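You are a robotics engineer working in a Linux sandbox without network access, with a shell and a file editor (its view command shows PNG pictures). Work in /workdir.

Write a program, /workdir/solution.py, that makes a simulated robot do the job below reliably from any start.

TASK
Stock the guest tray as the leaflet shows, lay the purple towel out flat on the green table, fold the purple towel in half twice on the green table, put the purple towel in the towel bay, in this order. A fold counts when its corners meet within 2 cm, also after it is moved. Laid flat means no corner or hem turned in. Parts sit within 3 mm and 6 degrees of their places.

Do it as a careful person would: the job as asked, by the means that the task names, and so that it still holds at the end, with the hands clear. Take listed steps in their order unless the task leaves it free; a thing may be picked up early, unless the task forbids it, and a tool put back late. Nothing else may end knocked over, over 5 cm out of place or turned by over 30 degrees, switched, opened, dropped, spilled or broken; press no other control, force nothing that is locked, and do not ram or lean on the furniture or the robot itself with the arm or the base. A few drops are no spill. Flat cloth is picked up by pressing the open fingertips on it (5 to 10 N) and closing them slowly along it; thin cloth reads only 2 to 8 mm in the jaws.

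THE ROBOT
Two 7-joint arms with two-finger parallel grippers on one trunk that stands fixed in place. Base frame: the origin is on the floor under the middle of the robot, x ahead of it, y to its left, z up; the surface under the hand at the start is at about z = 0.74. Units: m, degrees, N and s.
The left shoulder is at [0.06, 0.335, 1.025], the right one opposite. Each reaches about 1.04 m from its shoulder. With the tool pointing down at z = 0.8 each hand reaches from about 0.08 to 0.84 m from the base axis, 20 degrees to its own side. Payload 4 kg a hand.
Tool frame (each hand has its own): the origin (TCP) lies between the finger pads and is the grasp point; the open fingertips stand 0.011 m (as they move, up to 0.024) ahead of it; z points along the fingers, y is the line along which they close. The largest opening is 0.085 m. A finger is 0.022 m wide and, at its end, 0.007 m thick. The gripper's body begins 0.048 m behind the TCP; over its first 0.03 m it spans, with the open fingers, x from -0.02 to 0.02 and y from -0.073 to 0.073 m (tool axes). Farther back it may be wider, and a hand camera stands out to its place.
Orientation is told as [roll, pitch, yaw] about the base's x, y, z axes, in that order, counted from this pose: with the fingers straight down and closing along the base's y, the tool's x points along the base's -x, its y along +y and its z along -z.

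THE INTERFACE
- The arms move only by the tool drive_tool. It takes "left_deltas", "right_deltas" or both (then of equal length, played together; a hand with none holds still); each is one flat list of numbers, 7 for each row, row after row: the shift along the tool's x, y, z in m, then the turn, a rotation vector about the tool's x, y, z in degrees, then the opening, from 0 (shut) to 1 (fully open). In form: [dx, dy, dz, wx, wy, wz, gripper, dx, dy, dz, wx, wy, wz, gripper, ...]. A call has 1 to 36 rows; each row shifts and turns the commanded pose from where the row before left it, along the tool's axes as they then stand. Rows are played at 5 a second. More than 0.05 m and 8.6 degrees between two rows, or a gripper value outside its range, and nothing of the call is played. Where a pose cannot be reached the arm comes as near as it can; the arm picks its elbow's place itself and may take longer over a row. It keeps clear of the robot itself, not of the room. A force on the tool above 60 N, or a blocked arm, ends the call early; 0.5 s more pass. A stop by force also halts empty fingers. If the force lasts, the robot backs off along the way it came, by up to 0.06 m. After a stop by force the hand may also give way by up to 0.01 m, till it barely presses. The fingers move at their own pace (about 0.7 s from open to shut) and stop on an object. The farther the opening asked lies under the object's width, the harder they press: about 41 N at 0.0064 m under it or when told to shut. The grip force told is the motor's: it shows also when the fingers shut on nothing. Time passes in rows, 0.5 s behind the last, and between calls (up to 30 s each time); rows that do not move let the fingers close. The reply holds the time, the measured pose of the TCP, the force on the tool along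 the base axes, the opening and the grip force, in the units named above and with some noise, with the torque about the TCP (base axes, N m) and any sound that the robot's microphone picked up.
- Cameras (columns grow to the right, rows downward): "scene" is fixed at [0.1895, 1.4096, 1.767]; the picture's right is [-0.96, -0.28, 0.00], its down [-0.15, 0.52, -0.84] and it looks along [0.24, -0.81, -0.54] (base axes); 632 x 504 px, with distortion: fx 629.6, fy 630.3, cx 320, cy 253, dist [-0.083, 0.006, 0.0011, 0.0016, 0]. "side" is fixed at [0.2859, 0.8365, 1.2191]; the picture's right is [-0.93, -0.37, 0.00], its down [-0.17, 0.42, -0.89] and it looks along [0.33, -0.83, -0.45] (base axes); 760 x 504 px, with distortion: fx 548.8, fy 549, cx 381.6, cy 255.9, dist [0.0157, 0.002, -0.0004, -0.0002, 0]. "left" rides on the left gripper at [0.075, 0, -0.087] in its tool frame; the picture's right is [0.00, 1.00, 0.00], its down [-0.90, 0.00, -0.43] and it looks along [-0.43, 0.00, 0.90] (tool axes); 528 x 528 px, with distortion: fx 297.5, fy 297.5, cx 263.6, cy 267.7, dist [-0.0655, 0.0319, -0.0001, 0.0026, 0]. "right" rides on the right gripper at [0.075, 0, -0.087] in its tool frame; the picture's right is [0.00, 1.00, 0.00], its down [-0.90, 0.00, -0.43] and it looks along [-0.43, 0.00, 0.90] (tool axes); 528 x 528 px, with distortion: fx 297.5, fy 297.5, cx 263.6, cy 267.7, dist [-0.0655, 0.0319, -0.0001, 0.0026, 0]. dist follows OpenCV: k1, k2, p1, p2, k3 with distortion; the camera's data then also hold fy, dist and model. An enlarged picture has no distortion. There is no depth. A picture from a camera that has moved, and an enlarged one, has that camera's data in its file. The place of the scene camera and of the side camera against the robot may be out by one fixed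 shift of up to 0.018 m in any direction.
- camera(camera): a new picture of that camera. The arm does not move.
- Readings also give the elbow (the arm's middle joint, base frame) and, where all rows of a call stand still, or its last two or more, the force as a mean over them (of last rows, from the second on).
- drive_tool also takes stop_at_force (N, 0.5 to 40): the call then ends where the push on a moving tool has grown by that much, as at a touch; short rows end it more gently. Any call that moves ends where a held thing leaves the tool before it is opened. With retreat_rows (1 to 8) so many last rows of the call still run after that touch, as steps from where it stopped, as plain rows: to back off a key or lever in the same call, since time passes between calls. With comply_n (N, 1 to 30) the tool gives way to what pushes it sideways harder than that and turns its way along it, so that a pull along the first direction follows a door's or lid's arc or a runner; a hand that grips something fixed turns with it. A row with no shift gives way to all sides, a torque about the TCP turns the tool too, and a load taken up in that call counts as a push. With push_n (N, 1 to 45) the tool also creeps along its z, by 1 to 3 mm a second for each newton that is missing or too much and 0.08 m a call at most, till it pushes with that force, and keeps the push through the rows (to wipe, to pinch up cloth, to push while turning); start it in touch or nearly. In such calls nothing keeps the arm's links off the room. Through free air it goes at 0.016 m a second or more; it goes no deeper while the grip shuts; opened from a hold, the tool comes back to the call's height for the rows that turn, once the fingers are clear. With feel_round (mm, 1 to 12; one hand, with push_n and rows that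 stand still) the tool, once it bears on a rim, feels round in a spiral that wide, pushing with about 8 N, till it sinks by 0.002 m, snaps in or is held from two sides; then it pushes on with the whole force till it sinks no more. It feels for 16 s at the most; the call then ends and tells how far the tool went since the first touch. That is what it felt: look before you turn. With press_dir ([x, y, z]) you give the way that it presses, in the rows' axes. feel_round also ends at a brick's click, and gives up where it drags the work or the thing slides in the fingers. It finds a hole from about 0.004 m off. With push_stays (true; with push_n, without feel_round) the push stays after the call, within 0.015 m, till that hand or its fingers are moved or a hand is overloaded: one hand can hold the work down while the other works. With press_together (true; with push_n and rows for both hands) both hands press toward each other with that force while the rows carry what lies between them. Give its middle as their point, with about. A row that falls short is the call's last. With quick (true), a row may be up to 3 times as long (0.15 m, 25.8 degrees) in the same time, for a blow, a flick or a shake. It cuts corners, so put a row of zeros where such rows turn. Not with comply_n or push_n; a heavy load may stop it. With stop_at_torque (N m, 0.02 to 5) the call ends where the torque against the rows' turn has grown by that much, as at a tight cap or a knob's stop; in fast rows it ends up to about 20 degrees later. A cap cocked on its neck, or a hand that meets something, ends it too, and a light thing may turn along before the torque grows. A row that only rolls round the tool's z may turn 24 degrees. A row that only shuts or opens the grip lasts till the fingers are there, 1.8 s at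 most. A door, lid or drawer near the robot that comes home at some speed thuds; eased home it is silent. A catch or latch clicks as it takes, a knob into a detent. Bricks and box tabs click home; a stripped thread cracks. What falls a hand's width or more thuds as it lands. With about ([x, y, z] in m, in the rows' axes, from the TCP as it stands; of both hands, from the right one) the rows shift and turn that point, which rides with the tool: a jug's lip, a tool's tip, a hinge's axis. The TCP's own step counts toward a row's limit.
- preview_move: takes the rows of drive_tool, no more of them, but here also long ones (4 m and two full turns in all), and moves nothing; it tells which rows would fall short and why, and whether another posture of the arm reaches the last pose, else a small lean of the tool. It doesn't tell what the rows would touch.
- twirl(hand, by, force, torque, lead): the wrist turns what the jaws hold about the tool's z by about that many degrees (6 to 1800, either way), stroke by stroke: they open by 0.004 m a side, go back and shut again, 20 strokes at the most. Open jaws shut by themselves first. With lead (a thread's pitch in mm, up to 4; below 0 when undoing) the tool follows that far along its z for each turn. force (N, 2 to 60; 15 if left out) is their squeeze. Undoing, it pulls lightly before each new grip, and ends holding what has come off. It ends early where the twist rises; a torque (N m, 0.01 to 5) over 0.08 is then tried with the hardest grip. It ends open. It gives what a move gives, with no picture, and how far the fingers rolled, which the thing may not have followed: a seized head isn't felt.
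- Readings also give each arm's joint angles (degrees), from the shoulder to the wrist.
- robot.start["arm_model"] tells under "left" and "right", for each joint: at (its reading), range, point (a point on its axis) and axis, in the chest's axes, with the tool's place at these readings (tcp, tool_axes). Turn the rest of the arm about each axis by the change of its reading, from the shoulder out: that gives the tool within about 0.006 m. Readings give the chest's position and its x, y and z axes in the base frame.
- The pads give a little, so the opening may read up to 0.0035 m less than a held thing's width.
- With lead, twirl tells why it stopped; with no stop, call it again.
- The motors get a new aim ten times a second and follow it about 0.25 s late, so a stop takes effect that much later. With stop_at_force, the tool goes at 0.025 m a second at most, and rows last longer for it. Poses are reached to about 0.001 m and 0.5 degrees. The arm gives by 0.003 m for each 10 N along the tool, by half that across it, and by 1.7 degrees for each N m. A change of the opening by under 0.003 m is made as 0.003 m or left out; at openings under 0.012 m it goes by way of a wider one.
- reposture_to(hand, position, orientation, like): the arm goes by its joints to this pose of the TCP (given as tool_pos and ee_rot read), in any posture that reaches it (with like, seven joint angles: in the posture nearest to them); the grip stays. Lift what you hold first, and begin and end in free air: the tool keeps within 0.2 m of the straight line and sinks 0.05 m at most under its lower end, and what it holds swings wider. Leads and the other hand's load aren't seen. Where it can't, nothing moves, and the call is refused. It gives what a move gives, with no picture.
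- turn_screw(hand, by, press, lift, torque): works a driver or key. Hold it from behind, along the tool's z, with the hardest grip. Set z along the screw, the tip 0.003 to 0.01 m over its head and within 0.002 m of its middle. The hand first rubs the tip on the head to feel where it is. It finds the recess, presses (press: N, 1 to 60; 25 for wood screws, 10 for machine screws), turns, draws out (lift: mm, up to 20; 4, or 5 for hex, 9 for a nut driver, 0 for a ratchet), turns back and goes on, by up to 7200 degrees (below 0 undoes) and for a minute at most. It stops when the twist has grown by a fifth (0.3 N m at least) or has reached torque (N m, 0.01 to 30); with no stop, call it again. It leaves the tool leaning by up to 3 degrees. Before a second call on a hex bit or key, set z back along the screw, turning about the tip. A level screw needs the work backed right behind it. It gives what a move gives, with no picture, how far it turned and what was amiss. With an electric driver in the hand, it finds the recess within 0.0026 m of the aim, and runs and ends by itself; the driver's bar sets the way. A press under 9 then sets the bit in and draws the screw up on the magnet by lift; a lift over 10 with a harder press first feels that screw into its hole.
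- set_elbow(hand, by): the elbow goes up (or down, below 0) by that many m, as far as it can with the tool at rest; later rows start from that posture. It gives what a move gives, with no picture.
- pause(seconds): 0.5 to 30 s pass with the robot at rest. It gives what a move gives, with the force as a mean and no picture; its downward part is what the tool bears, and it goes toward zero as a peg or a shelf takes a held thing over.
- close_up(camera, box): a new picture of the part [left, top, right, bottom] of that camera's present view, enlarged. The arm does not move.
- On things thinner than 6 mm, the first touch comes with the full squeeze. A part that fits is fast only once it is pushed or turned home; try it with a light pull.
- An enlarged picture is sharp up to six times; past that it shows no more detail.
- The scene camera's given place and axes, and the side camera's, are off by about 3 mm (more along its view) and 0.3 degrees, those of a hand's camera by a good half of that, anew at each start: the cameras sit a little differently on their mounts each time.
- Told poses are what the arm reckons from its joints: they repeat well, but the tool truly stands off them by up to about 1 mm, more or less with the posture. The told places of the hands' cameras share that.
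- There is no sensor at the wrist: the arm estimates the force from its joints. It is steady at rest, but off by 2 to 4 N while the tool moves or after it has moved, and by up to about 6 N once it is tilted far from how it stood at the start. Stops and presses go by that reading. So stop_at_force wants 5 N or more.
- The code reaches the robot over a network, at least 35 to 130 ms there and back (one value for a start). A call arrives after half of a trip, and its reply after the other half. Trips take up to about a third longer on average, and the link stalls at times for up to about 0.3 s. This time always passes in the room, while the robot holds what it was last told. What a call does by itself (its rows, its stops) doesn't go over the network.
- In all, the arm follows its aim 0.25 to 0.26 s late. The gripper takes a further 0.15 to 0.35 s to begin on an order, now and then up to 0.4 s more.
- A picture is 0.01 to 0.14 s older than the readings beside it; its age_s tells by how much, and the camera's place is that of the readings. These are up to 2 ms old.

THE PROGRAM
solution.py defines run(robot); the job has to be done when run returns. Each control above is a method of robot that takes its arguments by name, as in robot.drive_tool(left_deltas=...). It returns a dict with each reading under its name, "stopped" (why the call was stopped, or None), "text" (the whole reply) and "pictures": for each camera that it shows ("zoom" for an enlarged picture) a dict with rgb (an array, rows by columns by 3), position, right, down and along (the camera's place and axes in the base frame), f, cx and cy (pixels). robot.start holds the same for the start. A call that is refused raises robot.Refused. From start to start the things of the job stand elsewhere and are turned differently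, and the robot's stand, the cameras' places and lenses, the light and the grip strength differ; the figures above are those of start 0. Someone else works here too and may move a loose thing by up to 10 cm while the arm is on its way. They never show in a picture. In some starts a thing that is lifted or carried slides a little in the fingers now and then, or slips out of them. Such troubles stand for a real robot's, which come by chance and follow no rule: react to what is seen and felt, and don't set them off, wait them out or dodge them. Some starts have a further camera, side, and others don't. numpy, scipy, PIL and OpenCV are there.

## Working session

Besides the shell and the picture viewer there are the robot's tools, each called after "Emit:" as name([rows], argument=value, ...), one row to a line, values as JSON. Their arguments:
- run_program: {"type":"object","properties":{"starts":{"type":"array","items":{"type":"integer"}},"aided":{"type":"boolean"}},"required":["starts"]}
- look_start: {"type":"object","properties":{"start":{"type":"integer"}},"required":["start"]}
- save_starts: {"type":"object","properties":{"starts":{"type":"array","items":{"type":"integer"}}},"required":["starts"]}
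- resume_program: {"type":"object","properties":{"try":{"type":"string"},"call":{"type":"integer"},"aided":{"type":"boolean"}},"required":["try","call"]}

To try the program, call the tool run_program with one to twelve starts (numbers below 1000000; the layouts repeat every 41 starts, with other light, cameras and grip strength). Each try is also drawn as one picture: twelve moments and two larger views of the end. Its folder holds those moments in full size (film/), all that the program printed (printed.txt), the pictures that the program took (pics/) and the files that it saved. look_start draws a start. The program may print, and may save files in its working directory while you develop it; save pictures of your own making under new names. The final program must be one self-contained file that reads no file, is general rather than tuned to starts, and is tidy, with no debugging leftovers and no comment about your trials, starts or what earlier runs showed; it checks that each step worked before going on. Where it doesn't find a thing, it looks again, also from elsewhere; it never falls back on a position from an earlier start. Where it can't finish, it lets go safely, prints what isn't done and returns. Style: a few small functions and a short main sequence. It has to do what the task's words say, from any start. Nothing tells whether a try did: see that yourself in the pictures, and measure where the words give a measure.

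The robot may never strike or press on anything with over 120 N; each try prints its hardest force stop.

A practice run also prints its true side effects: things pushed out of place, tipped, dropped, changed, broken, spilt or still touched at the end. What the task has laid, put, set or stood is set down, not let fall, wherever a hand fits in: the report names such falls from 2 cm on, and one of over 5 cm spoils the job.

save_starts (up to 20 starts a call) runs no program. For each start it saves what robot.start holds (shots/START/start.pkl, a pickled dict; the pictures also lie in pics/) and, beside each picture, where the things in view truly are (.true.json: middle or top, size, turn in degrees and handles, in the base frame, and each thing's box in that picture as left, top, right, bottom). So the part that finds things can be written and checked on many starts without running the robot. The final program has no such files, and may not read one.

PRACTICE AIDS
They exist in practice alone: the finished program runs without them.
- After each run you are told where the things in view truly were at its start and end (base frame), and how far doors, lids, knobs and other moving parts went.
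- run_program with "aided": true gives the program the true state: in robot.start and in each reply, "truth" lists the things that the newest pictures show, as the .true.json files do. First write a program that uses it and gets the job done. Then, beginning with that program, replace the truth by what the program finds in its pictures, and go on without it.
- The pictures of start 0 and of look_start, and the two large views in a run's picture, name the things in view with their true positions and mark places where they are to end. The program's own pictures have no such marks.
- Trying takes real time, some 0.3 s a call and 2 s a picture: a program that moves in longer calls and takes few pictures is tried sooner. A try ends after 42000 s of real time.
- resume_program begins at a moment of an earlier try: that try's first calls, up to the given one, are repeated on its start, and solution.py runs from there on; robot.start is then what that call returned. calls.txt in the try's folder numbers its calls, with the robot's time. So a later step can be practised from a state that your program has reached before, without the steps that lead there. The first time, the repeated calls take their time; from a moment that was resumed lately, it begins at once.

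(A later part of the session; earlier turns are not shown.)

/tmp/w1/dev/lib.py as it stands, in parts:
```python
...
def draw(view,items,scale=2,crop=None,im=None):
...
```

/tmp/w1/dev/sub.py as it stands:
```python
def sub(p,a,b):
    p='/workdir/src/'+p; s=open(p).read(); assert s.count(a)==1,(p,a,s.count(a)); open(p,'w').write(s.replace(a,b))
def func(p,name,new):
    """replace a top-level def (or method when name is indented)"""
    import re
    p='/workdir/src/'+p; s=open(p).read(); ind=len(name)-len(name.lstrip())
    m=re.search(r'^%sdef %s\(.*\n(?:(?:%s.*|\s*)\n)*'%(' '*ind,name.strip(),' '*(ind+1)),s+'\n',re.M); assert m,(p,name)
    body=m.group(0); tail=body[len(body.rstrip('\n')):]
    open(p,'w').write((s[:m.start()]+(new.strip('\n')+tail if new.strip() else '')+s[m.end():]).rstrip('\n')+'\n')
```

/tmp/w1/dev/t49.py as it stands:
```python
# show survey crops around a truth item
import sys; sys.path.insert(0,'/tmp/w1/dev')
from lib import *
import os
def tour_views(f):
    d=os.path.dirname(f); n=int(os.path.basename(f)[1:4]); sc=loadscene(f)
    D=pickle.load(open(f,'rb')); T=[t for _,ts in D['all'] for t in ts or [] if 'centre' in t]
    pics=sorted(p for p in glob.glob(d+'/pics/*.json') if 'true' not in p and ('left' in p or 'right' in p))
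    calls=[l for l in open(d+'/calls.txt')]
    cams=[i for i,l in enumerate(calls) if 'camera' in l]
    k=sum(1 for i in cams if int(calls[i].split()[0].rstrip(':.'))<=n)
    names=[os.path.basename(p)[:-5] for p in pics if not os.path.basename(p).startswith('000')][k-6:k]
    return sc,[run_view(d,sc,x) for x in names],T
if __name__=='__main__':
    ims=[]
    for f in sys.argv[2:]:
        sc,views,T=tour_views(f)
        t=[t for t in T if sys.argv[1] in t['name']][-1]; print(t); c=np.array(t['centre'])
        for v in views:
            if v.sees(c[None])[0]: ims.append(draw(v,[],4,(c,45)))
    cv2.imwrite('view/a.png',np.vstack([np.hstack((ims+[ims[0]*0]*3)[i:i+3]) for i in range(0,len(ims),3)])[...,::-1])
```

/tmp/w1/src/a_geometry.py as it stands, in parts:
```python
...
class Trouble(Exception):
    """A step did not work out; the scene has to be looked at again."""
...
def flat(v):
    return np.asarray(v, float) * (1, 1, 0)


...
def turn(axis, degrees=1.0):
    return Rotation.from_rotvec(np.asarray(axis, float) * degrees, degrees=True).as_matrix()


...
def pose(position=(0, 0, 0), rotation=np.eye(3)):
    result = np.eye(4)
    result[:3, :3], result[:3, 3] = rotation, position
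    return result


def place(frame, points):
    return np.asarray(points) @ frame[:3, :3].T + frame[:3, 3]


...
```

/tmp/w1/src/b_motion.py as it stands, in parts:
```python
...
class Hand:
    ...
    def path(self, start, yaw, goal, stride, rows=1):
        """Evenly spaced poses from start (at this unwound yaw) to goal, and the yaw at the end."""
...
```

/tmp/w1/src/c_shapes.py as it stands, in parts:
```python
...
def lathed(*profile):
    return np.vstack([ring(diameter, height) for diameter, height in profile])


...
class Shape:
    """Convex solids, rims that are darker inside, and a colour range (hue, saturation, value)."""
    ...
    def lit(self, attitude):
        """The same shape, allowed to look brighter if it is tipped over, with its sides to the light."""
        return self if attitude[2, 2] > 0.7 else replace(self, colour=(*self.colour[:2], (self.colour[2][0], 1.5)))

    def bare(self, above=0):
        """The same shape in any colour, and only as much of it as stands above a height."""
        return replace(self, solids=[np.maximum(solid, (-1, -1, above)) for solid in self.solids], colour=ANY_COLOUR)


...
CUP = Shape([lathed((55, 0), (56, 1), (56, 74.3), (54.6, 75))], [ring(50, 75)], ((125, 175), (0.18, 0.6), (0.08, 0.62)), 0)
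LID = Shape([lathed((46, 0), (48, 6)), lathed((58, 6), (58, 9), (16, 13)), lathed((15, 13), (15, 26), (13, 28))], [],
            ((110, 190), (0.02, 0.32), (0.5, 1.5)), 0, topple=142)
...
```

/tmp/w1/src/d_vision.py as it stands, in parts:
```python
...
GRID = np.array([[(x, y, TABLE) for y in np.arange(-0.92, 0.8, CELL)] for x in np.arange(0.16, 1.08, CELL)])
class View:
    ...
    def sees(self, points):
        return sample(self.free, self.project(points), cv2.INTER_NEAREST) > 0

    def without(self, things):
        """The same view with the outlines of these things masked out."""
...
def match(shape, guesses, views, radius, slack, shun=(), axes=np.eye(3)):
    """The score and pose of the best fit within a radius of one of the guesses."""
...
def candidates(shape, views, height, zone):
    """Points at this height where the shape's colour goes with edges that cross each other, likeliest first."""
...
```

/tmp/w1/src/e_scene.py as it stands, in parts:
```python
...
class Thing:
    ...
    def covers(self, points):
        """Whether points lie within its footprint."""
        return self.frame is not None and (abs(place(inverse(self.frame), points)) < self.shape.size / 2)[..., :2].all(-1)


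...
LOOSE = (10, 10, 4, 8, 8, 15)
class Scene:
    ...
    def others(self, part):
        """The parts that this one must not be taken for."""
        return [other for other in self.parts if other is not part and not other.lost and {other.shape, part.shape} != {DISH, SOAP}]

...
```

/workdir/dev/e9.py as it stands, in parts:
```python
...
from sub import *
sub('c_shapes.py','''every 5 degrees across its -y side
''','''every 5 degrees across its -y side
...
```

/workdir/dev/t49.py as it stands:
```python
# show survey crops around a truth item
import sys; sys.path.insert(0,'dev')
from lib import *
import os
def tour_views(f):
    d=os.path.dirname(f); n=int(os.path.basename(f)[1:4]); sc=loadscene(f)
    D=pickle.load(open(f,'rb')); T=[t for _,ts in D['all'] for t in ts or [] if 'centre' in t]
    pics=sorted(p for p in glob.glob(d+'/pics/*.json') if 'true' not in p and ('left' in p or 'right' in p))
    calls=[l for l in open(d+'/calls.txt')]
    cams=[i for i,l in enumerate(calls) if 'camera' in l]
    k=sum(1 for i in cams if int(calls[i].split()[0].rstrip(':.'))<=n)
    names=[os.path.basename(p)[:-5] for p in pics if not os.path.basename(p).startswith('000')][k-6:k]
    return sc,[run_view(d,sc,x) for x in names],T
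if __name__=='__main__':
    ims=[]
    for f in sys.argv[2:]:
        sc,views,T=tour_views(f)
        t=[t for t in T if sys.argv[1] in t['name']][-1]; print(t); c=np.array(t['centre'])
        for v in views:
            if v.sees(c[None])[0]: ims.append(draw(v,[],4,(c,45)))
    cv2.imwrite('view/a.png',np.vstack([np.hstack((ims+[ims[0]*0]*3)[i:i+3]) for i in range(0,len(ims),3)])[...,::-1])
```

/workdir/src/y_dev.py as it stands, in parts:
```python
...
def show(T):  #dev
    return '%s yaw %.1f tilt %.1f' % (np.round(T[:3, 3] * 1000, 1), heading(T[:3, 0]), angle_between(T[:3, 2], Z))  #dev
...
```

```bash
cd /workdir; cat > dev/ll.sh <<'EOF'
#!/bin/bash
# short log from the first trouble on
for s in "$@"; do echo "=== $s"; sed -n '/INJECT\|Trouble/,$p' runs/$s/log.txt | grep -v "update \(tray\|board\|$SKIP\)\|   exp\|\] tray \|elbow\|   ->\|in hand\|Trouble('inj\|check seated" | sed 's/np.float64//g; s/  */ /g' | cut -c1-${W:-150}; done
EOF
chmod +x dev/ll.sh; SKIP='tooth\|soap\|sham\|body' dev/ll.sh 043_start4 043_start8 043_start24; tail -n +17 /tmp/first.out | grep '!!!\|ERR'; wc -l /tmp/first.out
```

```text
=== 043_start4
[51 102 431] INJECT flip left row 5 [443.6 314.7 871.2] yaw -17.2 tilt 68.1
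[53 104 439] TRUTH moved green cup lid [0.454, 0.325, 0.761] -86.0 0
[54 105 440] stopped: the left hand fell short ['left hand out of reach, approached as far as the arm can: row 1 (row 1: joint 6 at its end (1 is at t
[66 118 480] update lid 0.82 [453.8 324.5 748.3] yaw 11.5 tilt 0.7
[66 118 481] relay lid left 0.03 [456. -16. 740.] yaw 15.0 tilt 0.0 grip [ 0. 0. 39.1] yaw -150.0 tilt 180.0
[69 124 495] close lid [[0.83, 0.83], [0.64, 0.67]] [453.7 324.6 748.8] yaw 12.7 tilt 0.9
[69 124 495] level 0.83 [454.3 325.1 747. ] yaw 13.1 tilt 0.0 TRUE err [0.3 0.1 0. ] yaw -86.0 tilt 0 z 0.761
[72 130 506] grip lid 0.015 0.0156 18.9 [-0.1 0. -0.3] r[-0.2 -0.2 -0.1] [-21.3, 39.7, -31.7, 115.0, 36.2, 35.2, 103.4]
[74 139 532] INJECT flip left row 15 [454.6 105.5 847. ] yaw 13.6 tilt 0.1
[88 154 576] update lid 0.73 [426.2 91.3 742.8] yaw -5.1 tilt 4.1
[88 154 576] relay lid left 0.08 [456. -16. 740.] yaw 0.0 tilt 0.0 grip [ 0. 0. 39.1] yaw -120.0 tilt 180.0
[91 168 601] close lid [[0.78, 0.78], [0.6, 0.63]] [425.5 90.2 740.5] yaw -2.8 tilt 1.0
[91 168 601] level 0.77 [425.9 90.6 740. ] yaw -2.4 tilt 0.0 TRUE err [-0.1 0.6 -0. ] yaw -88.0 tilt 0 z 0.754
[94 174 611] grip lid 0.015 0.0156 18.5 [-0.2 -0.1 -1. ] r[ 0. -0.1 0.2] [12.8, 43.6, -30.7, 106.8, 34.3, 39.0, 61.4]
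[98 181 633] set down -0.5 [-2.8, -0.3, 1.1]
[99 182 635] seat lid 0.86 grip [ 0. 0. 39.1] yaw -105.0 tilt 180.0
[102 193 657] close lid [[0.77, 0.77], [0.58, 0.61]] [455.4 -17.1 740.6] yaw 1.3 tilt 1.5
[102 193 657] level 0.76 [455.5 -16.7 740. ] yaw 2.2 tilt 0.0 TRUE err [-0.5 0.3 -0. ] yaw -83.0 tilt 0 z 0.754
[105 198 669] grip lid 0.015 0.0156 18.5 [-0.4 -0.1 -0. ] r[0.1 0.4 0.4] [45.6, 45.1, 11.7, 93.6, -11.7, 42.8, -134.0]
[107 209 706] INJECT flip right row 23 [ 712.2 -275.6 909.8] yaw -27.8 tilt 56.5
[122 231 814] update lid 0.53 [1019.8 -25.9 771.3] yaw 0.6 tilt 143.5
[122 231 815] Trouble: Trouble('neither hand can get at the lid')
[135 277 985] update lid 0.54 [1079.5 -205.3 792.2] yaw 0.0 tilt 151.0
[135 277 987] Trouble: Trouble('neither hand can get at the lid')
[147 320 1176] update lid 0.44 [986.7 46.8 770.5] yaw -0.1 tilt 138.8
[147 320 1178] Trouble: Trouble('neither hand can get at the lid')
[159 364 1371] update lid 0.52 [1077.8 232.1 792.3] yaw 24.8 tilt 148.6
[159 364 1373] Trouble: Trouble('neither hand can get at the lid')
[171 406 1507] update lid 0.53 [ 284.2 -179.1 769.7] yaw 162.1 tilt 133.9
[171 406 1507] relay lid left 6.72 [4.641e+02 1.000e-01 7.599e+02] yaw 45.0 tilt 60.0 grip [-9.6 2.6 7.5] yaw 165.0 tilt 90.0
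[175 444 1581] close lid [[0.28, 0.28], [0.32, 0.35]] [ 301.3 -172. 748.8] yaw -27.3 tilt 43.2
[175 444 1581] level 0.23 [ 284. -172.3 740. ] yaw -20.4 tilt 0.0 TRUE err [-403. 29.7 -1. ] yaw 32.0 tilt 142 z 0.755
[175 444 1581] Trouble: Trouble('the lid is no longer where it was')
[189 460 1700] update lid 0.54 [1078.8 -206.5 791.9] yaw 3.8 tilt 148.3
[189 460 1702] Trouble: Trouble('neither hand can get at the lid')
[189 460 1702] end
=== 043_start8
[49 104 391] INJECT flip left row 6 [364.3 343.9 848.2] yaw -1.2 tilt 0.3
[63 119 436] update lid 0.8 [334.4 328.3 740.3] yaw -1.2 tilt 2.1
[63 119 436] relay lid left 0.89 [456. -4. 740.] yaw 0.0 tilt 0.0 grip [-0. -6.1 40.2] yaw -90.0 tilt 165.0
[66 126 452] close lid [[0.73, 0.73], [0.56, 0.59]] [334.1 329.4 741.2] yaw -3.7 tilt 2.3
[66 126 452] level 0.74 [334.1 330.5 740. ] yaw -4.0 tilt 0.0 TRUE err [ 0.1 1.5 -0. ] yaw -142.0 tilt 0 z 0.754
[69 132 466] grip lid 0.015 0.0156 17.6 [-0.2 0.1 0.1] r[-0.3 0.2 0.5] [27.9, 31.2, 14.6, 136.6, 22.3, 18.2, 55.1]
[73 141 495] set down -0.4 [0.1, 0.0, 0.0]
[74 142 499] seat lid 0.85 grip [ 0. 0. 39.1] yaw -105.0 tilt 180.0
[77 153 522] close lid [[0.77, 0.77], [0.57, 0.6]] [457.7 -3.5 740.2] yaw 2.6 tilt 1.1
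[77 153 522] level 0.78 [457.7 -3.3 740. ] yaw 4.0 tilt 0.0 TRUE err [ 0.7 1.7 -0. ] yaw -140.0 tilt 0 z 0.754
[80 159 539] grip lid 0.015 0.0156 16.7 [ 0.4 0.4 -0.4] r[ 0.1 0.1 -0.4] [47.3, 45.8, 12.9, 91.9, -13.1, 43.8, -133.2]
[82 170 567] INJECT flip right row 25 [ 727.2 -311.2 912.1] yaw -26.2 tilt 58.6
[97 193 688] update lid 0.48 [991.1 209. 745.4] yaw -1.0 tilt 8.2
[97 193 688] Trouble: Trouble('neither hand can get at the lid')
[109 236 817] update lid 0.59 [ 291.7 -187.2 769.8] yaw -28.0 tilt 134.7
[109 236 818] relay lid right 7.99 [447.9 -3.9 759.9] yaw 135.0 tilt 60.0 grip [-9.3 -2.5 4.9] yaw 15.0 tilt 75.0
[112 271 880] close lid [[0.37, 0.37], [0.46, 0.49]] [ 282.7 -160.5 749.2] yaw 154.2 tilt 45.7
[112 271 880] level 0.31 [ 273.3 -153.1 769. ] yaw 135.4 tilt 90.0 TRUE err [-421.9 177. -72. ] yaw -161.0 tilt 14 z 0.841
[112 271 880] Trouble: Trouble('the lid is no longer where it was')
[126 291 1021] update lid 0.5 [1077.1 291.4 792.4] yaw -0.9 tilt 150.5
[126 291 1024] Trouble: Trouble('neither hand can get at the lid')
[138 334 1228] update lid 0.5 [1076.9 320.3 792.5] yaw 5.1 tilt 148.4
[138 334 1230] Trouble: Trouble('neither hand can get at the lid')
[150 377 1419] update lid 0.49 [989.3 208.3 745.6] yaw -1.5 tilt 14.7
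[150 377 1419] Trouble: Trouble('neither hand can get at the lid')
[162 420 1539] update lid 0.58 [ 295.4 -181. 769.5] yaw 27.6 tilt 132.7
[162 420 1541] relay lid left 6.82 [451.7 -11.5 766.1] yaw -120.0 tilt 142.0 grip [-8.6 0. 2.5] yaw 0.0 tilt 60.0
[165 456 1605] close lid [[0.32, 0.32], [0.29, 0.32]] [ 286.2 -192.4 770.3] yaw 5.2 tilt 132.1
[165 456 1605] level 0.3 [ 300.7 -193.3 769. ] yaw -179.6 tilt 90.0 TRUE err [-419.3 144.9 -72. ] yaw -161.0 tilt 14 z 0.841
[165 456 1605] Trouble: Trouble('the lid is no longer where it was')
[179 474 1749] update lid 0.5 [1076.8 297.3 792.7] yaw -0.9 tilt 150.3
[179 474 1750] Trouble: Trouble('neither hand can get at the lid')
[179 474 1750] end
=== 043_start24
[61 119 421] INJECT flip right row 17 [633.2 -35.2 892.2] yaw -2.9 tilt 8.9
[75 135 535] update lid 0.46 [864. 152.6 770.6] yaw -1.2 tilt 142.9
[75 135 535] relay lid left 7.84 [498.3 154. 759.9] yaw 120.0 tilt 60.0 grip [-9.3 2.5 4.9] yaw -15.0 tilt 75.0
[79 174 606] close lid [[0.18, 0.18], [0.15, 0.18]] [858.3 137.3 772.4] yaw -3.9 tilt 157.5
[79 174 606] level 0.13 [855.4 138.9 768. ] yaw -2.1 tilt 180.0 TRUE err [240.4 179.9 -4. ] yaw -56.0 tilt 144 z 0.758
[79 174 606] Trouble: Trouble('the lid is no longer where it was')
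[93 195 729] update lid 0.43 [869.3 154.3 770.1] yaw 0.1 tilt 140.8
[93 195 729] relay lid left 6.14 [501. 155.1 759.9] yaw 105.0 tilt 60.0 grip [-9.6 0. 4.9] yaw 0.0 tilt 75.0
[96 232 795] close lid [[0.17, 0.17], [0.12, 0.15]] [860.3 158.1 772.1] yaw 0.3 tilt 155.4
[96 232 795] level 0.13 [857.8 158.9 768. ] yaw 1.2 tilt 180.0 TRUE err [242.8 199.9 -4. ] yaw -56.0 tilt 144 z 0.758
[96 232 795] Trouble: Trouble('the lid is no longer where it was')
[110 252 962] update lid 0.49 [872.7 160. 769.2] yaw -0.3 tilt 133.4
[110 252 963] relay lid left 8.29 [492.9 137. 759.9] yaw -165.0 tilt 60.0 grip [-9.6 2.6 7.5] yaw -15.0 tilt 90.0
[113 287 1025] close lid [[0.22, 0.22], [0.39, 0.42]] [846.3 143.7 747.2] yaw 179.4 tilt 32.0
[113 287 1025] level 0.14 [842.4 143.8 740. ] yaw 178.9 tilt 0.0 TRUE err [227.4 184.8 -4. ] yaw -56.0 tilt 144 z 0.758
[113 287 1025] Trouble: Trouble('the lid is no longer where it was')
[127 304 1189] update lid 0.47 [861.5 160.2 770.3] yaw -1.3 tilt 136.1
[127 304 1189] relay lid left 6.81 [492.9 141. 759.9] yaw -165.0 tilt 60.0 grip [-9.6 2.6 7.5] yaw 165.0 tilt 90.0
[130 343 1266] close lid [[0.26, 0.26], [0.13, 0.16]] [872.3 145.6 767.8] yaw -3.2 tilt 121.4
[130 343 1266] level 0.32 [862.9 141.4 769. ] yaw 178.1 tilt 90.0 TRUE err [233.9 182.6 11. ] yaw -56.0 tilt 144 z 0.758
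[130 343 1266] Trouble: Trouble('the lid is no longer where it was')
[144 363 1394] update lid 0.47 [865.8 153.5 770.1] yaw -0.6 tilt 143.4
[144 363 1394] relay lid left 8.25 [498.3 154. 759.9] yaw 120.0 tilt 60.0 grip [-9.3 2.5 4.9] yaw -15.0 tilt 75.0
[147 400 1483] close lid [[0.17, 0.17], [0.15, 0.18]] [871.2 148.7 767.4] yaw -2.2 tilt 126.8
[147 400 1483] level 0.3 [876.1 148.8 769. ] yaw 2.4 tilt 90.0 TRUE err [247.1 190.1 11. ] yaw -56.0 tilt 144 z 0.758
[147 400 1483] Trouble: Trouble('the lid is no longer where it was')
[161 420 1646] update lid 0.44 [866.4 150.6 768. ] yaw -1.0 tilt 126.2
[161 420 1647] relay lid left 4.93 [492.5 144. 759.9] yaw 180.0 tilt 60.0 grip [-9.9 0. 7.5] yaw 180.0 tilt 90.0
[164 456 1715] close lid [[0.42, 0.42], [0.11, 0.14]] [884.5 147. 764.4] yaw -2.8 tilt 108.2
[164 456 1715] level 0.34 [876.4 147. 769. ] yaw -2.1 tilt 90.0 TRUE err [247.4 188.5 11. ] yaw -56.0 tilt 144 z 0.758
[164 456 1715] Trouble: Trouble('the lid is no longer where it was')
[178 476 1837] update lid 0.5 [872.2 157.5 768.9] yaw -0.1 tilt 134.0
[178 476 1838] relay lid left 8.31 [492.9 141. 759.9] yaw -165.0 tilt 60.0 grip [-9.6 2.6 7.5] yaw -15.0 tilt 90.0
[181 512 1912] close lid [[0.23, 0.23], [0.39, 0.42]] [846. 144.2 746.6] yaw -179.8 tilt 33.2
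[181 512 1912] level 0.15 [841.9 144. 740. ] yaw -179.1 tilt 0.0 TRUE err [226.9 185. -4. ] yaw -56.0 tilt 144 z 0.758
[181 512 1912] Trouble: Trouble('the lid is no longer where it was')
[195 530 2027] update lid 0.47 [861.1 160.5 770.2] yaw -1.5 tilt 135.4
[195 530 2027] relay lid left 6.76 [492.9 141. 759.9] yaw -165.0 tilt 60.0 grip [-9.6 2.6 7.5] yaw 165.0 tilt 90.0
[197 565 2092] close lid [[0.47, 0.47], [0.12, 0.15]] [879.4 151.1 767.6] yaw -2.6 tilt 118.7
[197 565 2092] level 0.18 [889.8 157.3 769. ] yaw -165.0 tilt 90.0 TRUE err [260.8 198.7 11. ] yaw -56.0 tilt 144 z 0.758
[197 565 2092] Trouble: Trouble('the lid is no longer where it was')
[200 573 2107] end
040_start40/s014.pkl tray 0.88 | boar 0.65 | cup 0.81 !!! 6mm t10/0 | lid 0.75 | toot 0.78 | toot 0.80 | soap 0.76 | soap 0.94 | sham 0.70 | body 0.77
35 /tmp/first.out
```

```bash
cd /workdir && python3 dev/t49.py lid runs/043_start4/s122.pkl runs/043_start24/s075.pkl runs/043_start8/s097.pkl
```

```text
{'name': 'green cup lid', 'centre': [0.687, -0.202, 0.755], 'size': [0.057, 0.057, 0.028], 'yaw': 32.0, 'tilt': 142, 'foot_top_z': [0.725, 0.785]}
{'name': 'green cup lid', 'centre': [0.615, -0.041, 0.758], 'size': [0.057, 0.057, 0.028], 'yaw': -56.0, 'tilt': 144, 'foot_top_z': [0.723, 0.793]}
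{'name': 'green cup lid', 'centre': [0.706, -0.339, 0.841], 'size': [0.057, 0.057, 0.028], 'yaw': -161.0, 'tilt': 14, 'foot_top_z': [0.82, 0.863]}
```

View /workdir/view/a.png

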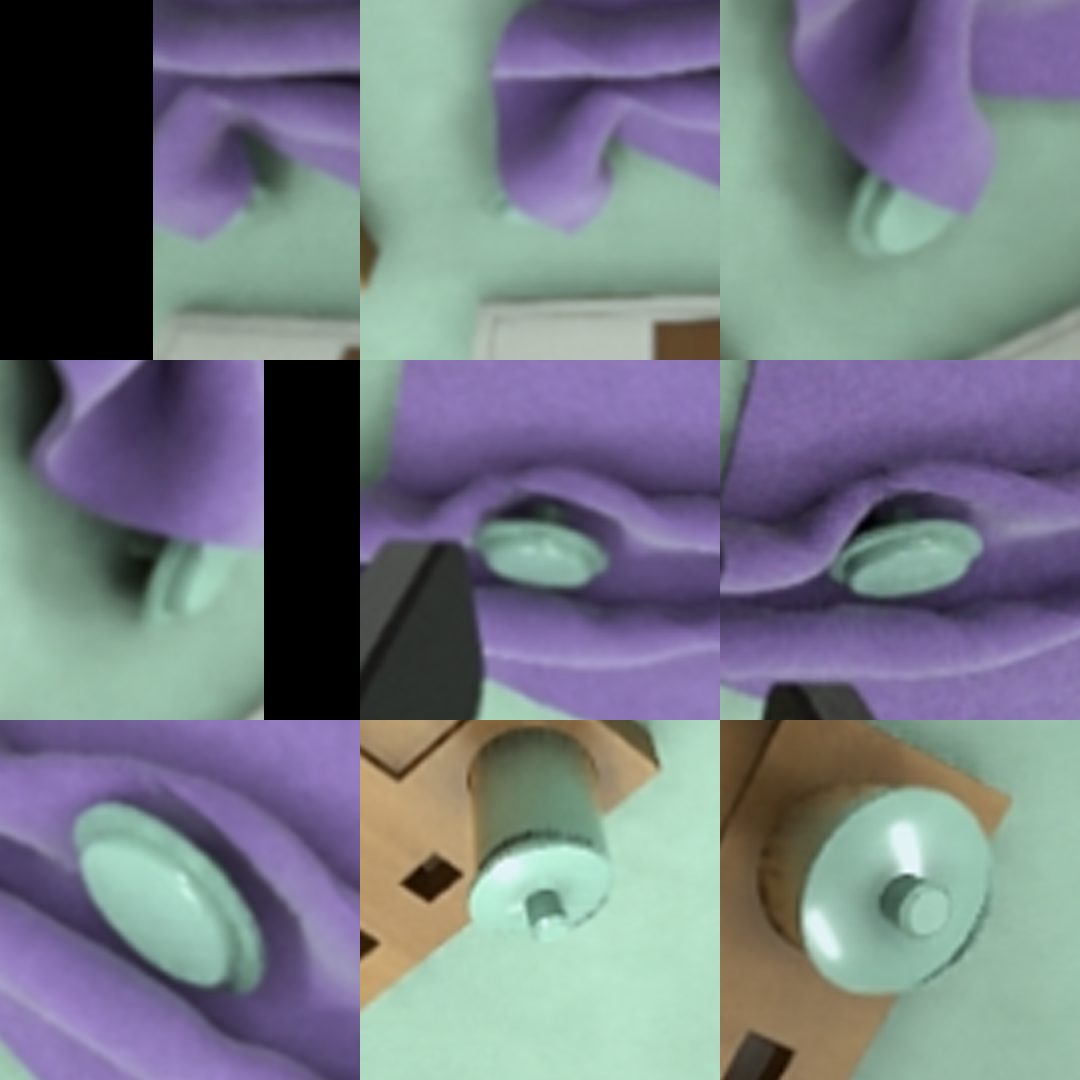

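```bash
cd /workdir && SKIP='tooth\|sham\|body\|soap' W=135 dev/ll.sh 043_start38 043_start5 | grep -v "close lid\|lowered\|again\|set down\|\] seat"; for s in 32 37; do grep -h "INJECT\|update lid" runs/043_start$s/log.txt | cut -c1-100; done
```

```text
=== 043_start38
[50 101 400] INJECT flip left row 9 [437.4 259.1 847.4] yaw -2.2 tilt 0.0
[64 116 454] update lid 0.7 [366.1 268.7 772.7] yaw 100.3 tilt 143.0
[64 116 456] relay soap dish left 1.19 [484. 124. 740.] yaw 30.0 tilt 0.0 grip [ 0. 0. 28.5] yaw 180.0 tilt 180.0
[67 134 508] close soap dish [[1.17, 0.87], [0.87, 0.9]] [324.7 224.9 746. ] yaw 54.1 tilt 0.2
[67 134 508] level 0.86 [324.4 224.4 747. ] yaw 54.0 tilt 0.0 TRUE err [-0.6 -0.6 -0. ] yaw 54.0 tilt 0 z 0.756
[70 140 522] grip soap dish 0.05 0.05 17.7 [ 0.1 -0.6 -0.5] r[ 0.3 -0.1 -0.1] [49.4, 31.5, 13.7, 138.6, 36.6, 13.5, 52.5]
[75 149 557] relay lid left 10.5 [415.1 131. 759.9] yaw 15.0 tilt 60.0 grip [-9.3 -2.5 4.9] yaw -165.0 tilt 75.0
[77 153 565] TRUTH moved yellow soap bar [0.527, 0.211, 0.759] -90.0 0
[78 153 567] level 0.34 [372.6 251.3 775. ] yaw 101.3 tilt 180.0 TRUE err [-3.4 -7.7 -1. ] yaw -92.0 tilt 142 z 0.762
[78 153 567] Trouble: Trouble('the lid is no longer where it was')
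[92 170 615] update lid 0.7 [380. 265.5 772.1] yaw 40.0 tilt 143.2
[92 170 615] relay lid left 5.93 [395.9 119.9 759.9] yaw -135.0 tilt 60.0 grip [-9.6 0. 4.9] yaw 180.0 tilt 75.0
[96 188 647] level 0.4 [374.1 256.4 775. ] yaw 51.4 tilt 180.0 TRUE err [-1.9 -2.6 -1. ] yaw -92.0 tilt 142 z 0.762
[99 193 659] grip lid 0.058 0.0575 16.9 [ 0.6 -0.1 -0.6] r[ 0.1 -0. 0.1] [67.4, 45.1, 28.5, 135.4, 62.1, 18.6, 19.9]
[105 204 706] TRUTH moved green cup lid [0.401, 0.133, 0.754] 33.0 0
[108 213 739] level 0.83 [400.7 133.9 740. ] yaw -128.6 tilt 0.0 TRUE err [-0.3 0.9 0. ] yaw 33.0 tilt 0 z 0.754
[111 218 750] grip lid 0.015 0.0155 17.9 [ 0.2 -0.1 -0.1] r[ 0.3 -0.1 0. ] [60.6, 51.8, 13.3, 77.8, -13.4, 51.6, -88.9]
[112 223 764] stopped: stopped in row 18 (right hand): the held thing left the tool; the commanded pose is now the measured one []
[112 223 764] Trouble: Trouble('stopped in row 18 (right hand): the held thing left the tool; the commanded pose is now the measured on
[127 244 817] update lid 0.8 [480.8 -38.9 747.1] yaw 2.6 tilt 2.1
[130 255 839] level 0.73 [483.8 -38.4 740. ] yaw -0.0 tilt 0.0 TRUE err [ 1.8 1.6 -5. ] yaw -31.0 tilt 0 z 0.759
[133 260 851] grip lid 0.015 0.0155 17.0 [ 0. 0.3 -0.7] r[-0.1 -0.3 0.2] [49.4, 46.2, 24.9, 92.8, -25.2, 46.5, -116.2]
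[145 274 896] check lid 0.72 [16, 9, -3] 0.2 TRUE err [-0.1 -0.4 0.7] yaw -73.0 tilt 0 z 0.836
[149 286 917] end
=== 043_start5
[49 97 383] INJECT flip left row 4 [453.4 328.3 855.3] yaw -26.5 tilt 71.8
[51 100 389] TRUTH moved green cup lid [0.463, 0.337, 0.761] -96.0 0
[52 100 391] stopped: the left hand fell short ['left hand out of reach, approached as far as the arm can: row 1 (row 1: joint 6 at its
[64 114 433] update lid 0.83 [462.5 335.8 747.9] yaw 0.6 tilt 0.9
[64 114 433] relay lid left 0.0 [424. -92. 740.] yaw 0.0 tilt 0.0 grip [ 0. 0. 39.1] yaw -150.0 tilt 180.0
[67 121 448] level 0.84 [463.9 336.2 747. ] yaw 2.7 tilt 0.0 TRUE err [ 0.9 -0.8 0. ] yaw -96.0 tilt 0 z 0.761
[70 127 462] grip lid 0.015 0.0156 19.2 [-0.6 -0.1 -0.9] r[-0. 0. -0.2] [-25.7, 41.7, -36.1, 112.9, 39.4, 38.1, 113.4]
[78 147 530] level 0.79 [423.8 -91.7 740. ] yaw 4.3 tilt 0.0 TRUE err [-1.2 0.3 -0. ] yaw -97.0 tilt 0 z 0.754
[81 153 542] grip lid 0.015 0.0156 18.8 [-0.3 0.4 0.3] r[ 0.1 -0. -0. ] [35.7, 38.8, 3.9, 108.5, -4.5, 32.8, -73.9]
[82 161 561] INJECT flip right row 7 [424.4 -92. 893.8] yaw 0.4 tilt 0.0
[96 181 630] update lid 0.69 [447.9 -64.2 743.9] yaw 0.2 tilt 9.7
[96 181 631] relay lid left 0.06 [424. -92. 740.] yaw 0.0 tilt 0.0 grip [ 0. 0. 39.1] yaw 180.0 tilt 180.0
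[100 204 673] level 0.8 [450.6 -64.6 740. ] yaw -0.3 tilt 0.0 TRUE err [-0.4 -0.6 0. ] yaw -102.0 tilt 0 z 0.754
[103 210 689] grip lid 0.015 0.0156 17.8 [-0.2 0.2 0.5] r[ 0.1 -0.1 -0.3] [36.9, 50.8, -14.9, 81.9, 15.3, 49.2, 122.9]
[111 228 738] level 0.79 [422.7 -91.5 740. ] yaw 0.1 tilt 0.0 TRUE err [-1.3 -0.5 -0. ] yaw -102.0 tilt 0 z 0.754
[114 233 750] grip lid 0.015 0.0152 19.3 [ 0.5 -0.9 -0.9] r[ 0.1 0.3 -0.2] [40.1, 38.8, 9.8, 108.6, -10.6, 33.3, -68.3]
[116 243 779] INJECT flip right row 13 [ 466.2 -200.6 893. ] yaw -0.2 tilt 0.2
[130 263 827] update lid 0.81 [ 507.6 -179.8 747.2] yaw 1.3 tilt 3.2
[130 263 828] relay lid left 0.27 [456. 144. 740.] yaw 0.0 tilt 0.0 grip [ 0. 0. 39.1] yaw -135.0 tilt 180.0
[133 272 845] level 0.73 [ 512.2 -180.5 740. ] yaw 1.6 tilt 0.0 TRUE err [ 2.2 0.5 -5. ] yaw -84.0 tilt 1 z 0.759
[136 278 858] grip lid 0.015 0.0156 18.1 [ 0.1 0.4 -0.8] r[ 0.4 -0.1 0. ] [45.0, 66.0, -11.6, 43.7, 11.3, 70.7, 80.3]
[137 286 882] INJECT flip left row 10 [495.5 -88. 846.1] yaw 0.8 tilt 0.2
[151 303 1029] update lid 0.49 [1075.4 -17.6 770.8] yaw -20.4 tilt 140.2
[151 303 1030] Trouble: Trouble('neither hand can get at the lid')
[163 347 1234] update lid 0.49 [1052.3 -7.6 771.3] yaw -0.0 tilt 142.7
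[163 347 1236] Trouble: Trouble('neither hand can get at the lid')
[175 390 1420] update lid 0.51 [1078.2 173.8 792.7] yaw -1.2 tilt 150.2
[175 390 1421] Trouble: Trouble('neither hand can get at the lid')
[187 434 1528] update lid 0.62 [ 293.9 -176.7 769.5] yaw 12.9 tilt 131.3
[187 434 1531] relay lid left 6.77 [456. 152.6 766.1] yaw 90.0 tilt 142.0 grip [-8.6 0. 2.5] yaw 0.0 tilt 60.0
[190 464 1587] level 0.27 [ 271.9 -165.3 768. ] yaw -6.5 tilt 180.0 TRUE err [-153.1 -68.3 -1. ] yaw 177.0 tilt 142 z 0.755
[190 464 1587] Trouble: Trouble('the lid is no longer where it was')
[204 483 1733] update lid 0.45 [ 425.6 -103. 770.2] yaw -68.0 tilt 141.6
[204 483 1733] relay lid left 8.54 [464.1 152.1 759.9] yaw 45.0 tilt 60.0 grip [-8.3 -2.2 2.5] yaw -165.0 tilt 60.0
[206 522 1830] level 0.35 [424.3 -82.3 768. ] yaw -50.2 tilt 180.0 TRUE err [-0.7 14.7 -1. ] yaw 177.0 tilt 142 z 0.755
[209 528 1841] grip lid 0.058 0.0576 17.4 [ 0.1 -0.5 0.4] r[ 0.3 -0.1 -0.2] [59.2, 49.7, 33.2, 101.3, -73.5, 46.5, -89.3]
[212 536 1866] SLID
[215 541 1890] TRUTH moved green cup lid [0.462, 0.136, 0.754] -160.0 0
[218 554 1920] level 0.8 [460.6 136. 740. ] yaw 45.1 tilt 0.0 TRUE err [-1.4 -0. -0. ] yaw -160.0 tilt 0 z 0.754
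[221 560 1933] grip lid 0.015 0.0156 16.9 [ 0. -0.1 0.2] r[ 0.4 -0.1 -0.2] [54.1, 56.1, 10.5, 67.4, -10.5, 57.0, -87.4]
[233 577 1996] check lid 0.72 [-1, -2, -1] 0.2 TRUE err [-0.5 0.4 0.9] yaw -161.0 tilt 0 z 0.836
[236 585 2012] end
[14 15 110] update lid 0.79 [336.6 438.7 747.6] yaw -2.8 tilt 1.5
[34 66 311] update lid 1.01 [336.1 438.9 746.8] yaw 3.3 tilt 1.0
[55 107 443] update lid 0.98 [336.4 439.5 746.4] yaw 5.1 tilt 2.5
[72 144 559] update lid 1.01 [336.6 438.6 747.3] yaw 10.1 tilt 1.1
[109 228 794] INJECT flip left row 24 [382.3  -8.7 845.7] yaw -28.0 tilt 1.6
[123 245 837] update lid 0.8 [373.4 -38.9 746.2] yaw -0.6 tilt 6.7
[129 262 880] INJECT flip left row 7 [333.3 -58.6 869.1] yaw -3.8 tilt 63.3
[144 280 950] update lid 0.73 [348.2 -63.8 744.9] yaw 6.8 tilt 5.0
[151 309 1014] INJECT flip left row 5 [350.3 -63.5 846.1] yaw 6.7 tilt 0.1
[165 326 1057] update lid 0.75 [325.5 -69.8 743.4] yaw -1.4 tilt 4.4
[172 346 1105] INJECT flip left row 8 [321.9 -98.7 859.3] yaw 4.9 tilt 45.7
[186 362 1153] update lid 0.74 [334.6 -99.3 742.4] yaw 10.6 tilt 3.7
[14 16 93] update lid 0.79 [402.2 415.7 749.9] yaw 5.6 tilt 1.9
[67 113 463] update lid 0.78 [403.3 414.2 749.8] yaw 2.7 tilt 2.0
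[74 133 517] INJECT flip left row 4 [403.6 413.6 829. ] yaw 2.7 tilt 0.3
[88 149 564] update lid 0.79 [388.4 393.1 750. ] yaw -6.1 tilt 2.4
[95 170 611] INJECT flip left row 5 [388.  394.2 845.9] yaw -5.8 tilt 0.3
[109 186 655] update lid 0.81 [386.9 373.8 748.8] yaw -5.0 tilt 1.8
[116 207 709] INJECT flip left row 12 [405.5 226.3 847.5] yaw -3.7 tilt 0.3
[130 223 757] update lid 0.77 [395.8 212.5 743. ] yaw -8.6 tilt 4.3
[137 241 804] INJECT flip left row 22 [433.4  46.1 836. ] yaw -11.7 tilt 76.4
[151 258 860] update lid 0.69 [419.   49.4 742.3] yaw 5.9 tilt 3.5
```

```bash
cd /workdir && cat > dev/t50.py <<'EOF'
import sys; sys.path.insert(0,'dev')
from t49 import *
rows=[]
for f in sys.argv[3:]:
    sc,views,T=tour_views(f); p=[p for p in sc.parts if sys.argv[1] in p.name][0]
    t=[t for t in T if sys.argv[2] in t['name']][-1]; c=np.array(t['centre']); tip=turn(Y,t['tilt']); shape=p.shape.lit(tip); print(f,t['centre'],t['tilt'])
    zone = ndimage.binary_dilation(sc.table, iterations=6) & ~np.asarray(sc.leaflet.covers(GRID))
    vs=[v.without(sc.others(p)) for v in views]
    C=candidates(shape,vs,c[2],zone); d=np.linalg.norm(C-c,axis=1); print('  ',len(C),'rank',d.argmin(),round(d.min(),3), np.round(C[:8,:2],2).tolist())
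    near=[v for v in vs if v.sees(c+flat(shape.points)).any()]
    t0=time.time(); g=[pose(c,turn(Z,y)@tip)@pose(-shape.middle) for y in np.arange(0,360,15)]
    s,F=match(shape,g,near,0.02,LOOSE); print('   true place',round(s,2),show(F),place(F,shape.middle)-c,len(near),round(time.time()-t0,1), 'bare',round(match(shape.bare(),[F],near,0.004,LOOSE)[0],2))
    ims=[draw(v,[(shape,F)],4,(c,45)) for v in near]; rows.append(np.hstack((ims+[ims[0]*0]*4)[:4]))
cv2.imwrite('view/a.png',np.vstack(rows)[...,::-1])
EOF
python3 dev/t50.py lid lid runs/043_start24/s075.pkl runs/043_start24/s093.pkl runs/043_start5/s151.pkl runs/043_start5/s187.pkl
```

```text
runs/043_start24/s075.pkl [0.615, -0.041, 0.758] 144
   45 rank 14 0.007 [[0.87, -0.24], [0.88, 0.19], [0.48, 0.24], [0.44, 0.38], [0.57, 0.2], [0.45, 0.3], [0.77, 0.39], [0.66, -0.18]]
   true place 0.74 [619.77 -42.02 769.02] yaw -21.54 tilt 147.21 [-0.0026  0.0008 -0.0008] 4 0.6 bare 0.75
runs/043_start24/s093.pkl [0.615, -0.041, 0.758] 144
   45 rank 11 0.005 [[0.86, -0.23], [0.48, 0.24], [0.88, 0.19], [0.56, 0.2], [0.66, -0.19], [0.44, 0.38], [0.45, 0.3], [0.58, -0.17]]
   true place 0.76 [616.63 -40.79 770.53] yaw -9.61 tilt 156.75 [-0.0038  0.0014 -0.0003] 4 0.5 bare 0.76
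runs/043_start5/s151.pkl [0.425, -0.097, 0.755] 142
   66 rank 0 0.017 [[0.44, -0.08], [0.82, 0.15], [1.08, -0.02], [1.03, 0.02], [0.7, 0.35], [0.35, 0.22], [0.8, -0.26], [0.37, 0.16]]
   true place 0.54 [ 427.75 -103.68  762.96] yaw -54.92 tilt 136.16 [-0.0021  0.0017 -0.0021] 2 0.3 bare 0.54
runs/043_start5/s187.pkl [0.425, -0.097, 0.755] 142
   63 rank 0 0.02 [[0.41, -0.11], [1.05, -0.06], [0.44, -0.08], [0.3, -0.18], [0.81, 0.16], [0.8, -0.26], [0.37, 0.16], [0.69, 0.35]]
   true place 0.51 [ 426.2  -103.72  767.  ] yaw -58.78 tilt 140.58 [-0.0035  0.0008  0.0012] 2 0.3 bare 0.5
```

View /workdir/view/a.png

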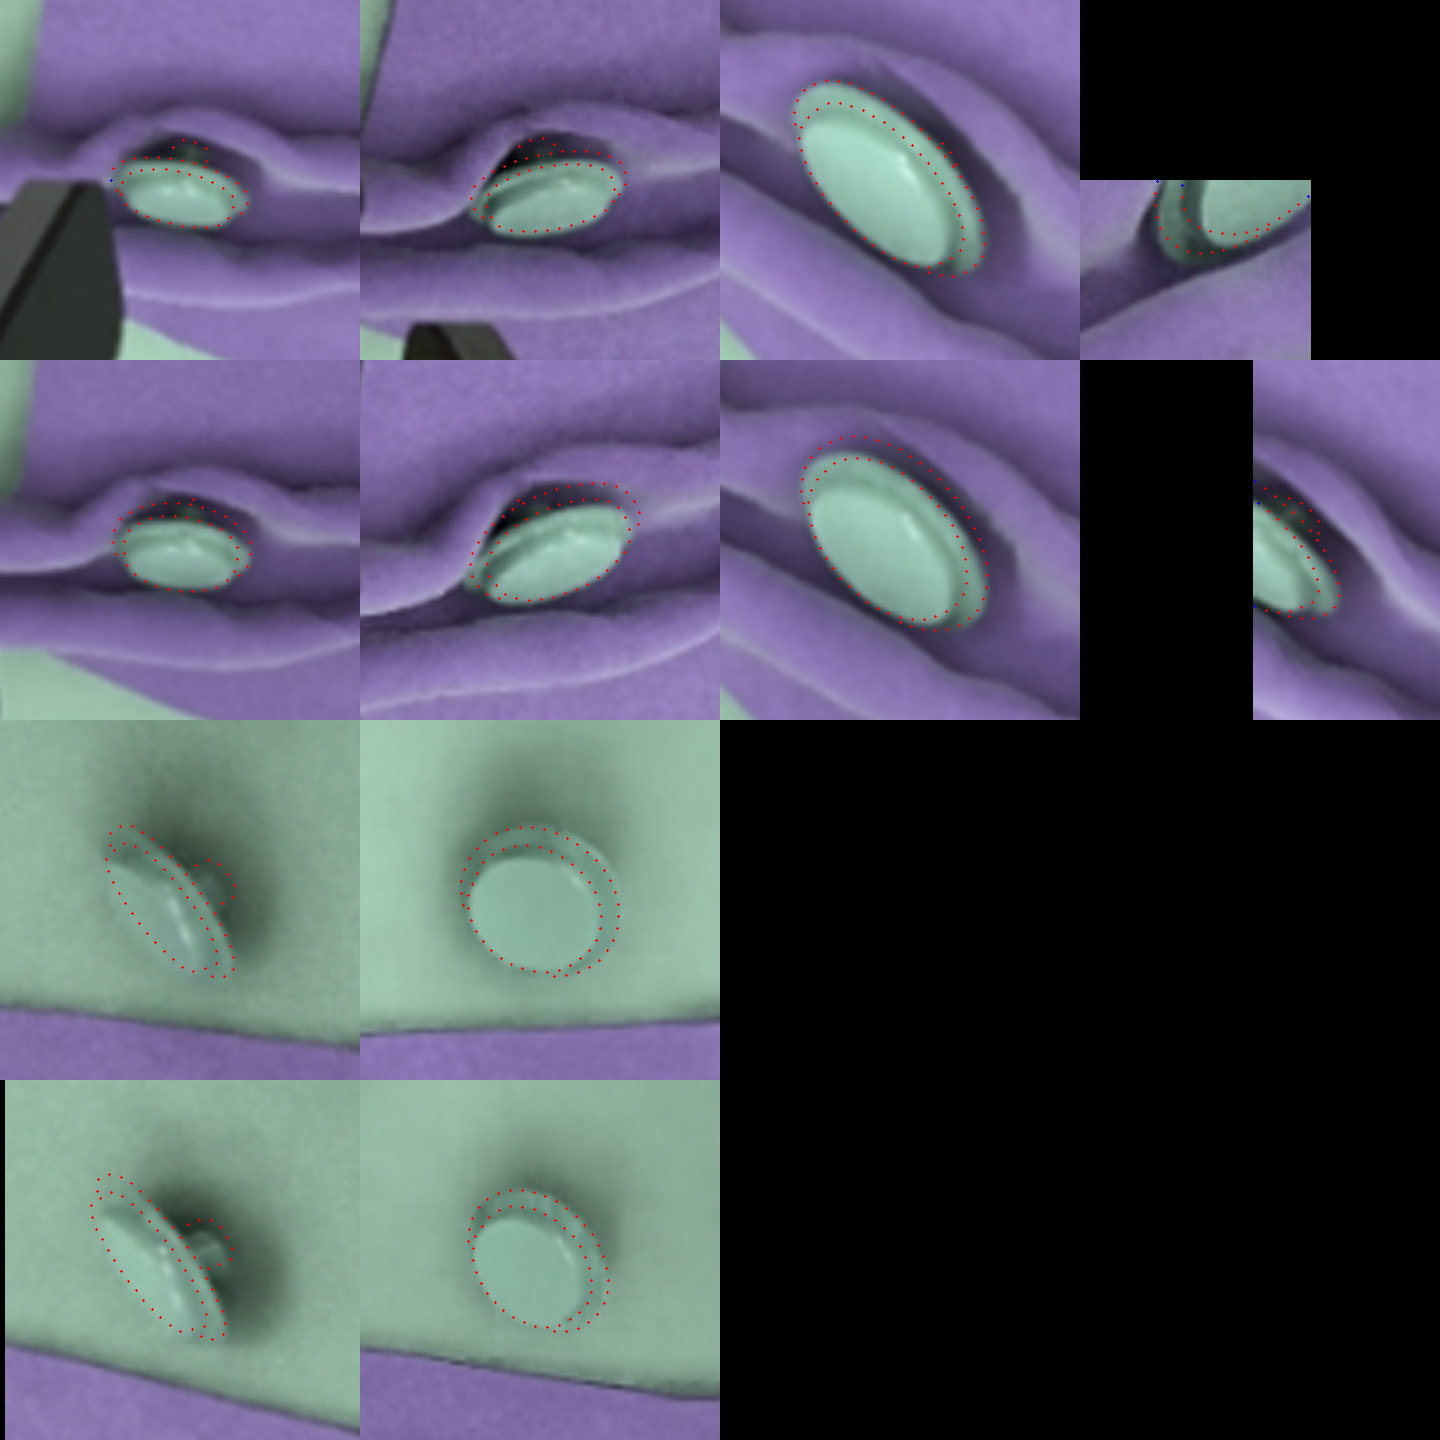

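```bash
cd /workdir && cat > dev/e13.py <<'EOF'
import sys; sys.path.insert(0,'dev')
from sub import *
sub('c_shapes.py',"LID = Shape([lathed((46, 0), (48, 6)), lathed((58, 6)","LID = Shape([lathed((45, 0), (45, 0.1)), lathed((46, 0), (48, 6)), lathed((58, 6)")
EOF
python3 dev/e13.py; python3 dev/t50.py lid lid runs/043_start24/s075.pkl runs/043_start24/s093.pkl runs/043_start5/s151.pkl runs/043_start5/s187.pkl | grep true; grep -h "close lid" runs/043_start5/log.txt runs/043_start38/log.txt | cut -c1-130
```

```text
   true place 0.7 [616.88 -41.01 770.64] yaw -12.71 tilt 157.58 [-0.0033  0.0014 -0.0003] 4 0.7 bare 0.72
   true place 0.73 [616.24 -39.04 770.55] yaw -19.07 tilt 160.00 [-0.0036  0.002  -0.0006] 4 0.6 bare 0.73
   true place 0.54 [ 426.33 -103.55  768.84] yaw -68.68 tilt 141.66 [-0.0037  0.0005  0.0029] 2 0.3 bare 0.53
   true place 0.53 [ 426.8  -103.8   766.51] yaw -49.57 tilt 141.69 [-0.0024  0.0008  0.0005] 2 0.4 bare 0.52
[45 87 354] close lid [[0.84, 0.84], [0.62, 0.65]] [478.5 354.  748.6] yaw 5.3 tilt 0.7
[67 121 448] close lid [[0.84, 0.84], [0.61, 0.64]] [463.3 335.8 748.5] yaw 1.8 tilt 0.9
[78 147 530] close lid [[0.79, 0.79], [0.54, 0.57]] [424.  -91.9 740.5] yaw 3.9 tilt 1.3
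[100 204 673] close lid [[0.81, 0.81], [0.57, 0.6]] [450.3 -64.6 741.4] yaw -2.3 tilt 0.9
[111 228 738] close lid [[0.78, 0.78], [0.53, 0.56]] [423.  -91.7 740.5] yaw 0.2 tilt 1.6
[133 272 845] close lid [[0.82, 0.82], [0.68, 0.71]] [ 509.7 -182.   746.6] yaw 0.8 tilt 1.8
[190 464 1587] close lid [[0.29, 0.29], [0.28, 0.31]] [ 277.3 -166.9  768.2] yaw -2.8 tilt 134.4
[206 522 1830] close lid [[0.57, 0.57], [0.4, 0.43]] [426.8 -99.6 769.7] yaw -46.5 tilt 141.1
[218 554 1920] close lid [[0.81, 0.81], [0.52, 0.55]] [460.6 136.  739.9] yaw 45.1 tilt 0.4
[46 87 357] close lid [[0.84, 0.84], [0.61, 0.64]] [415.9 326.2 747.9] yaw -3.9 tilt 1.3
[78 153 567] close lid [[0.49, 0.49], [0.36, 0.39]] [376.1 264.5 771.6] yaw 107.1 tilt 140.0
[96 188 647] close lid [[0.66, 0.66], [0.4, 0.43]] [382.7 268.1 771. ] yaw 51.5 tilt 141.6
[108 213 739] close lid [[0.83, 0.83], [0.56, 0.59]] [401.  133.6 740.7] yaw -130.6 tilt 0.6
[130 255 839] close lid [[0.79, 0.79], [0.7, 0.73]] [482.1 -40.3 747.2] yaw 0.7 tilt 1.3
```

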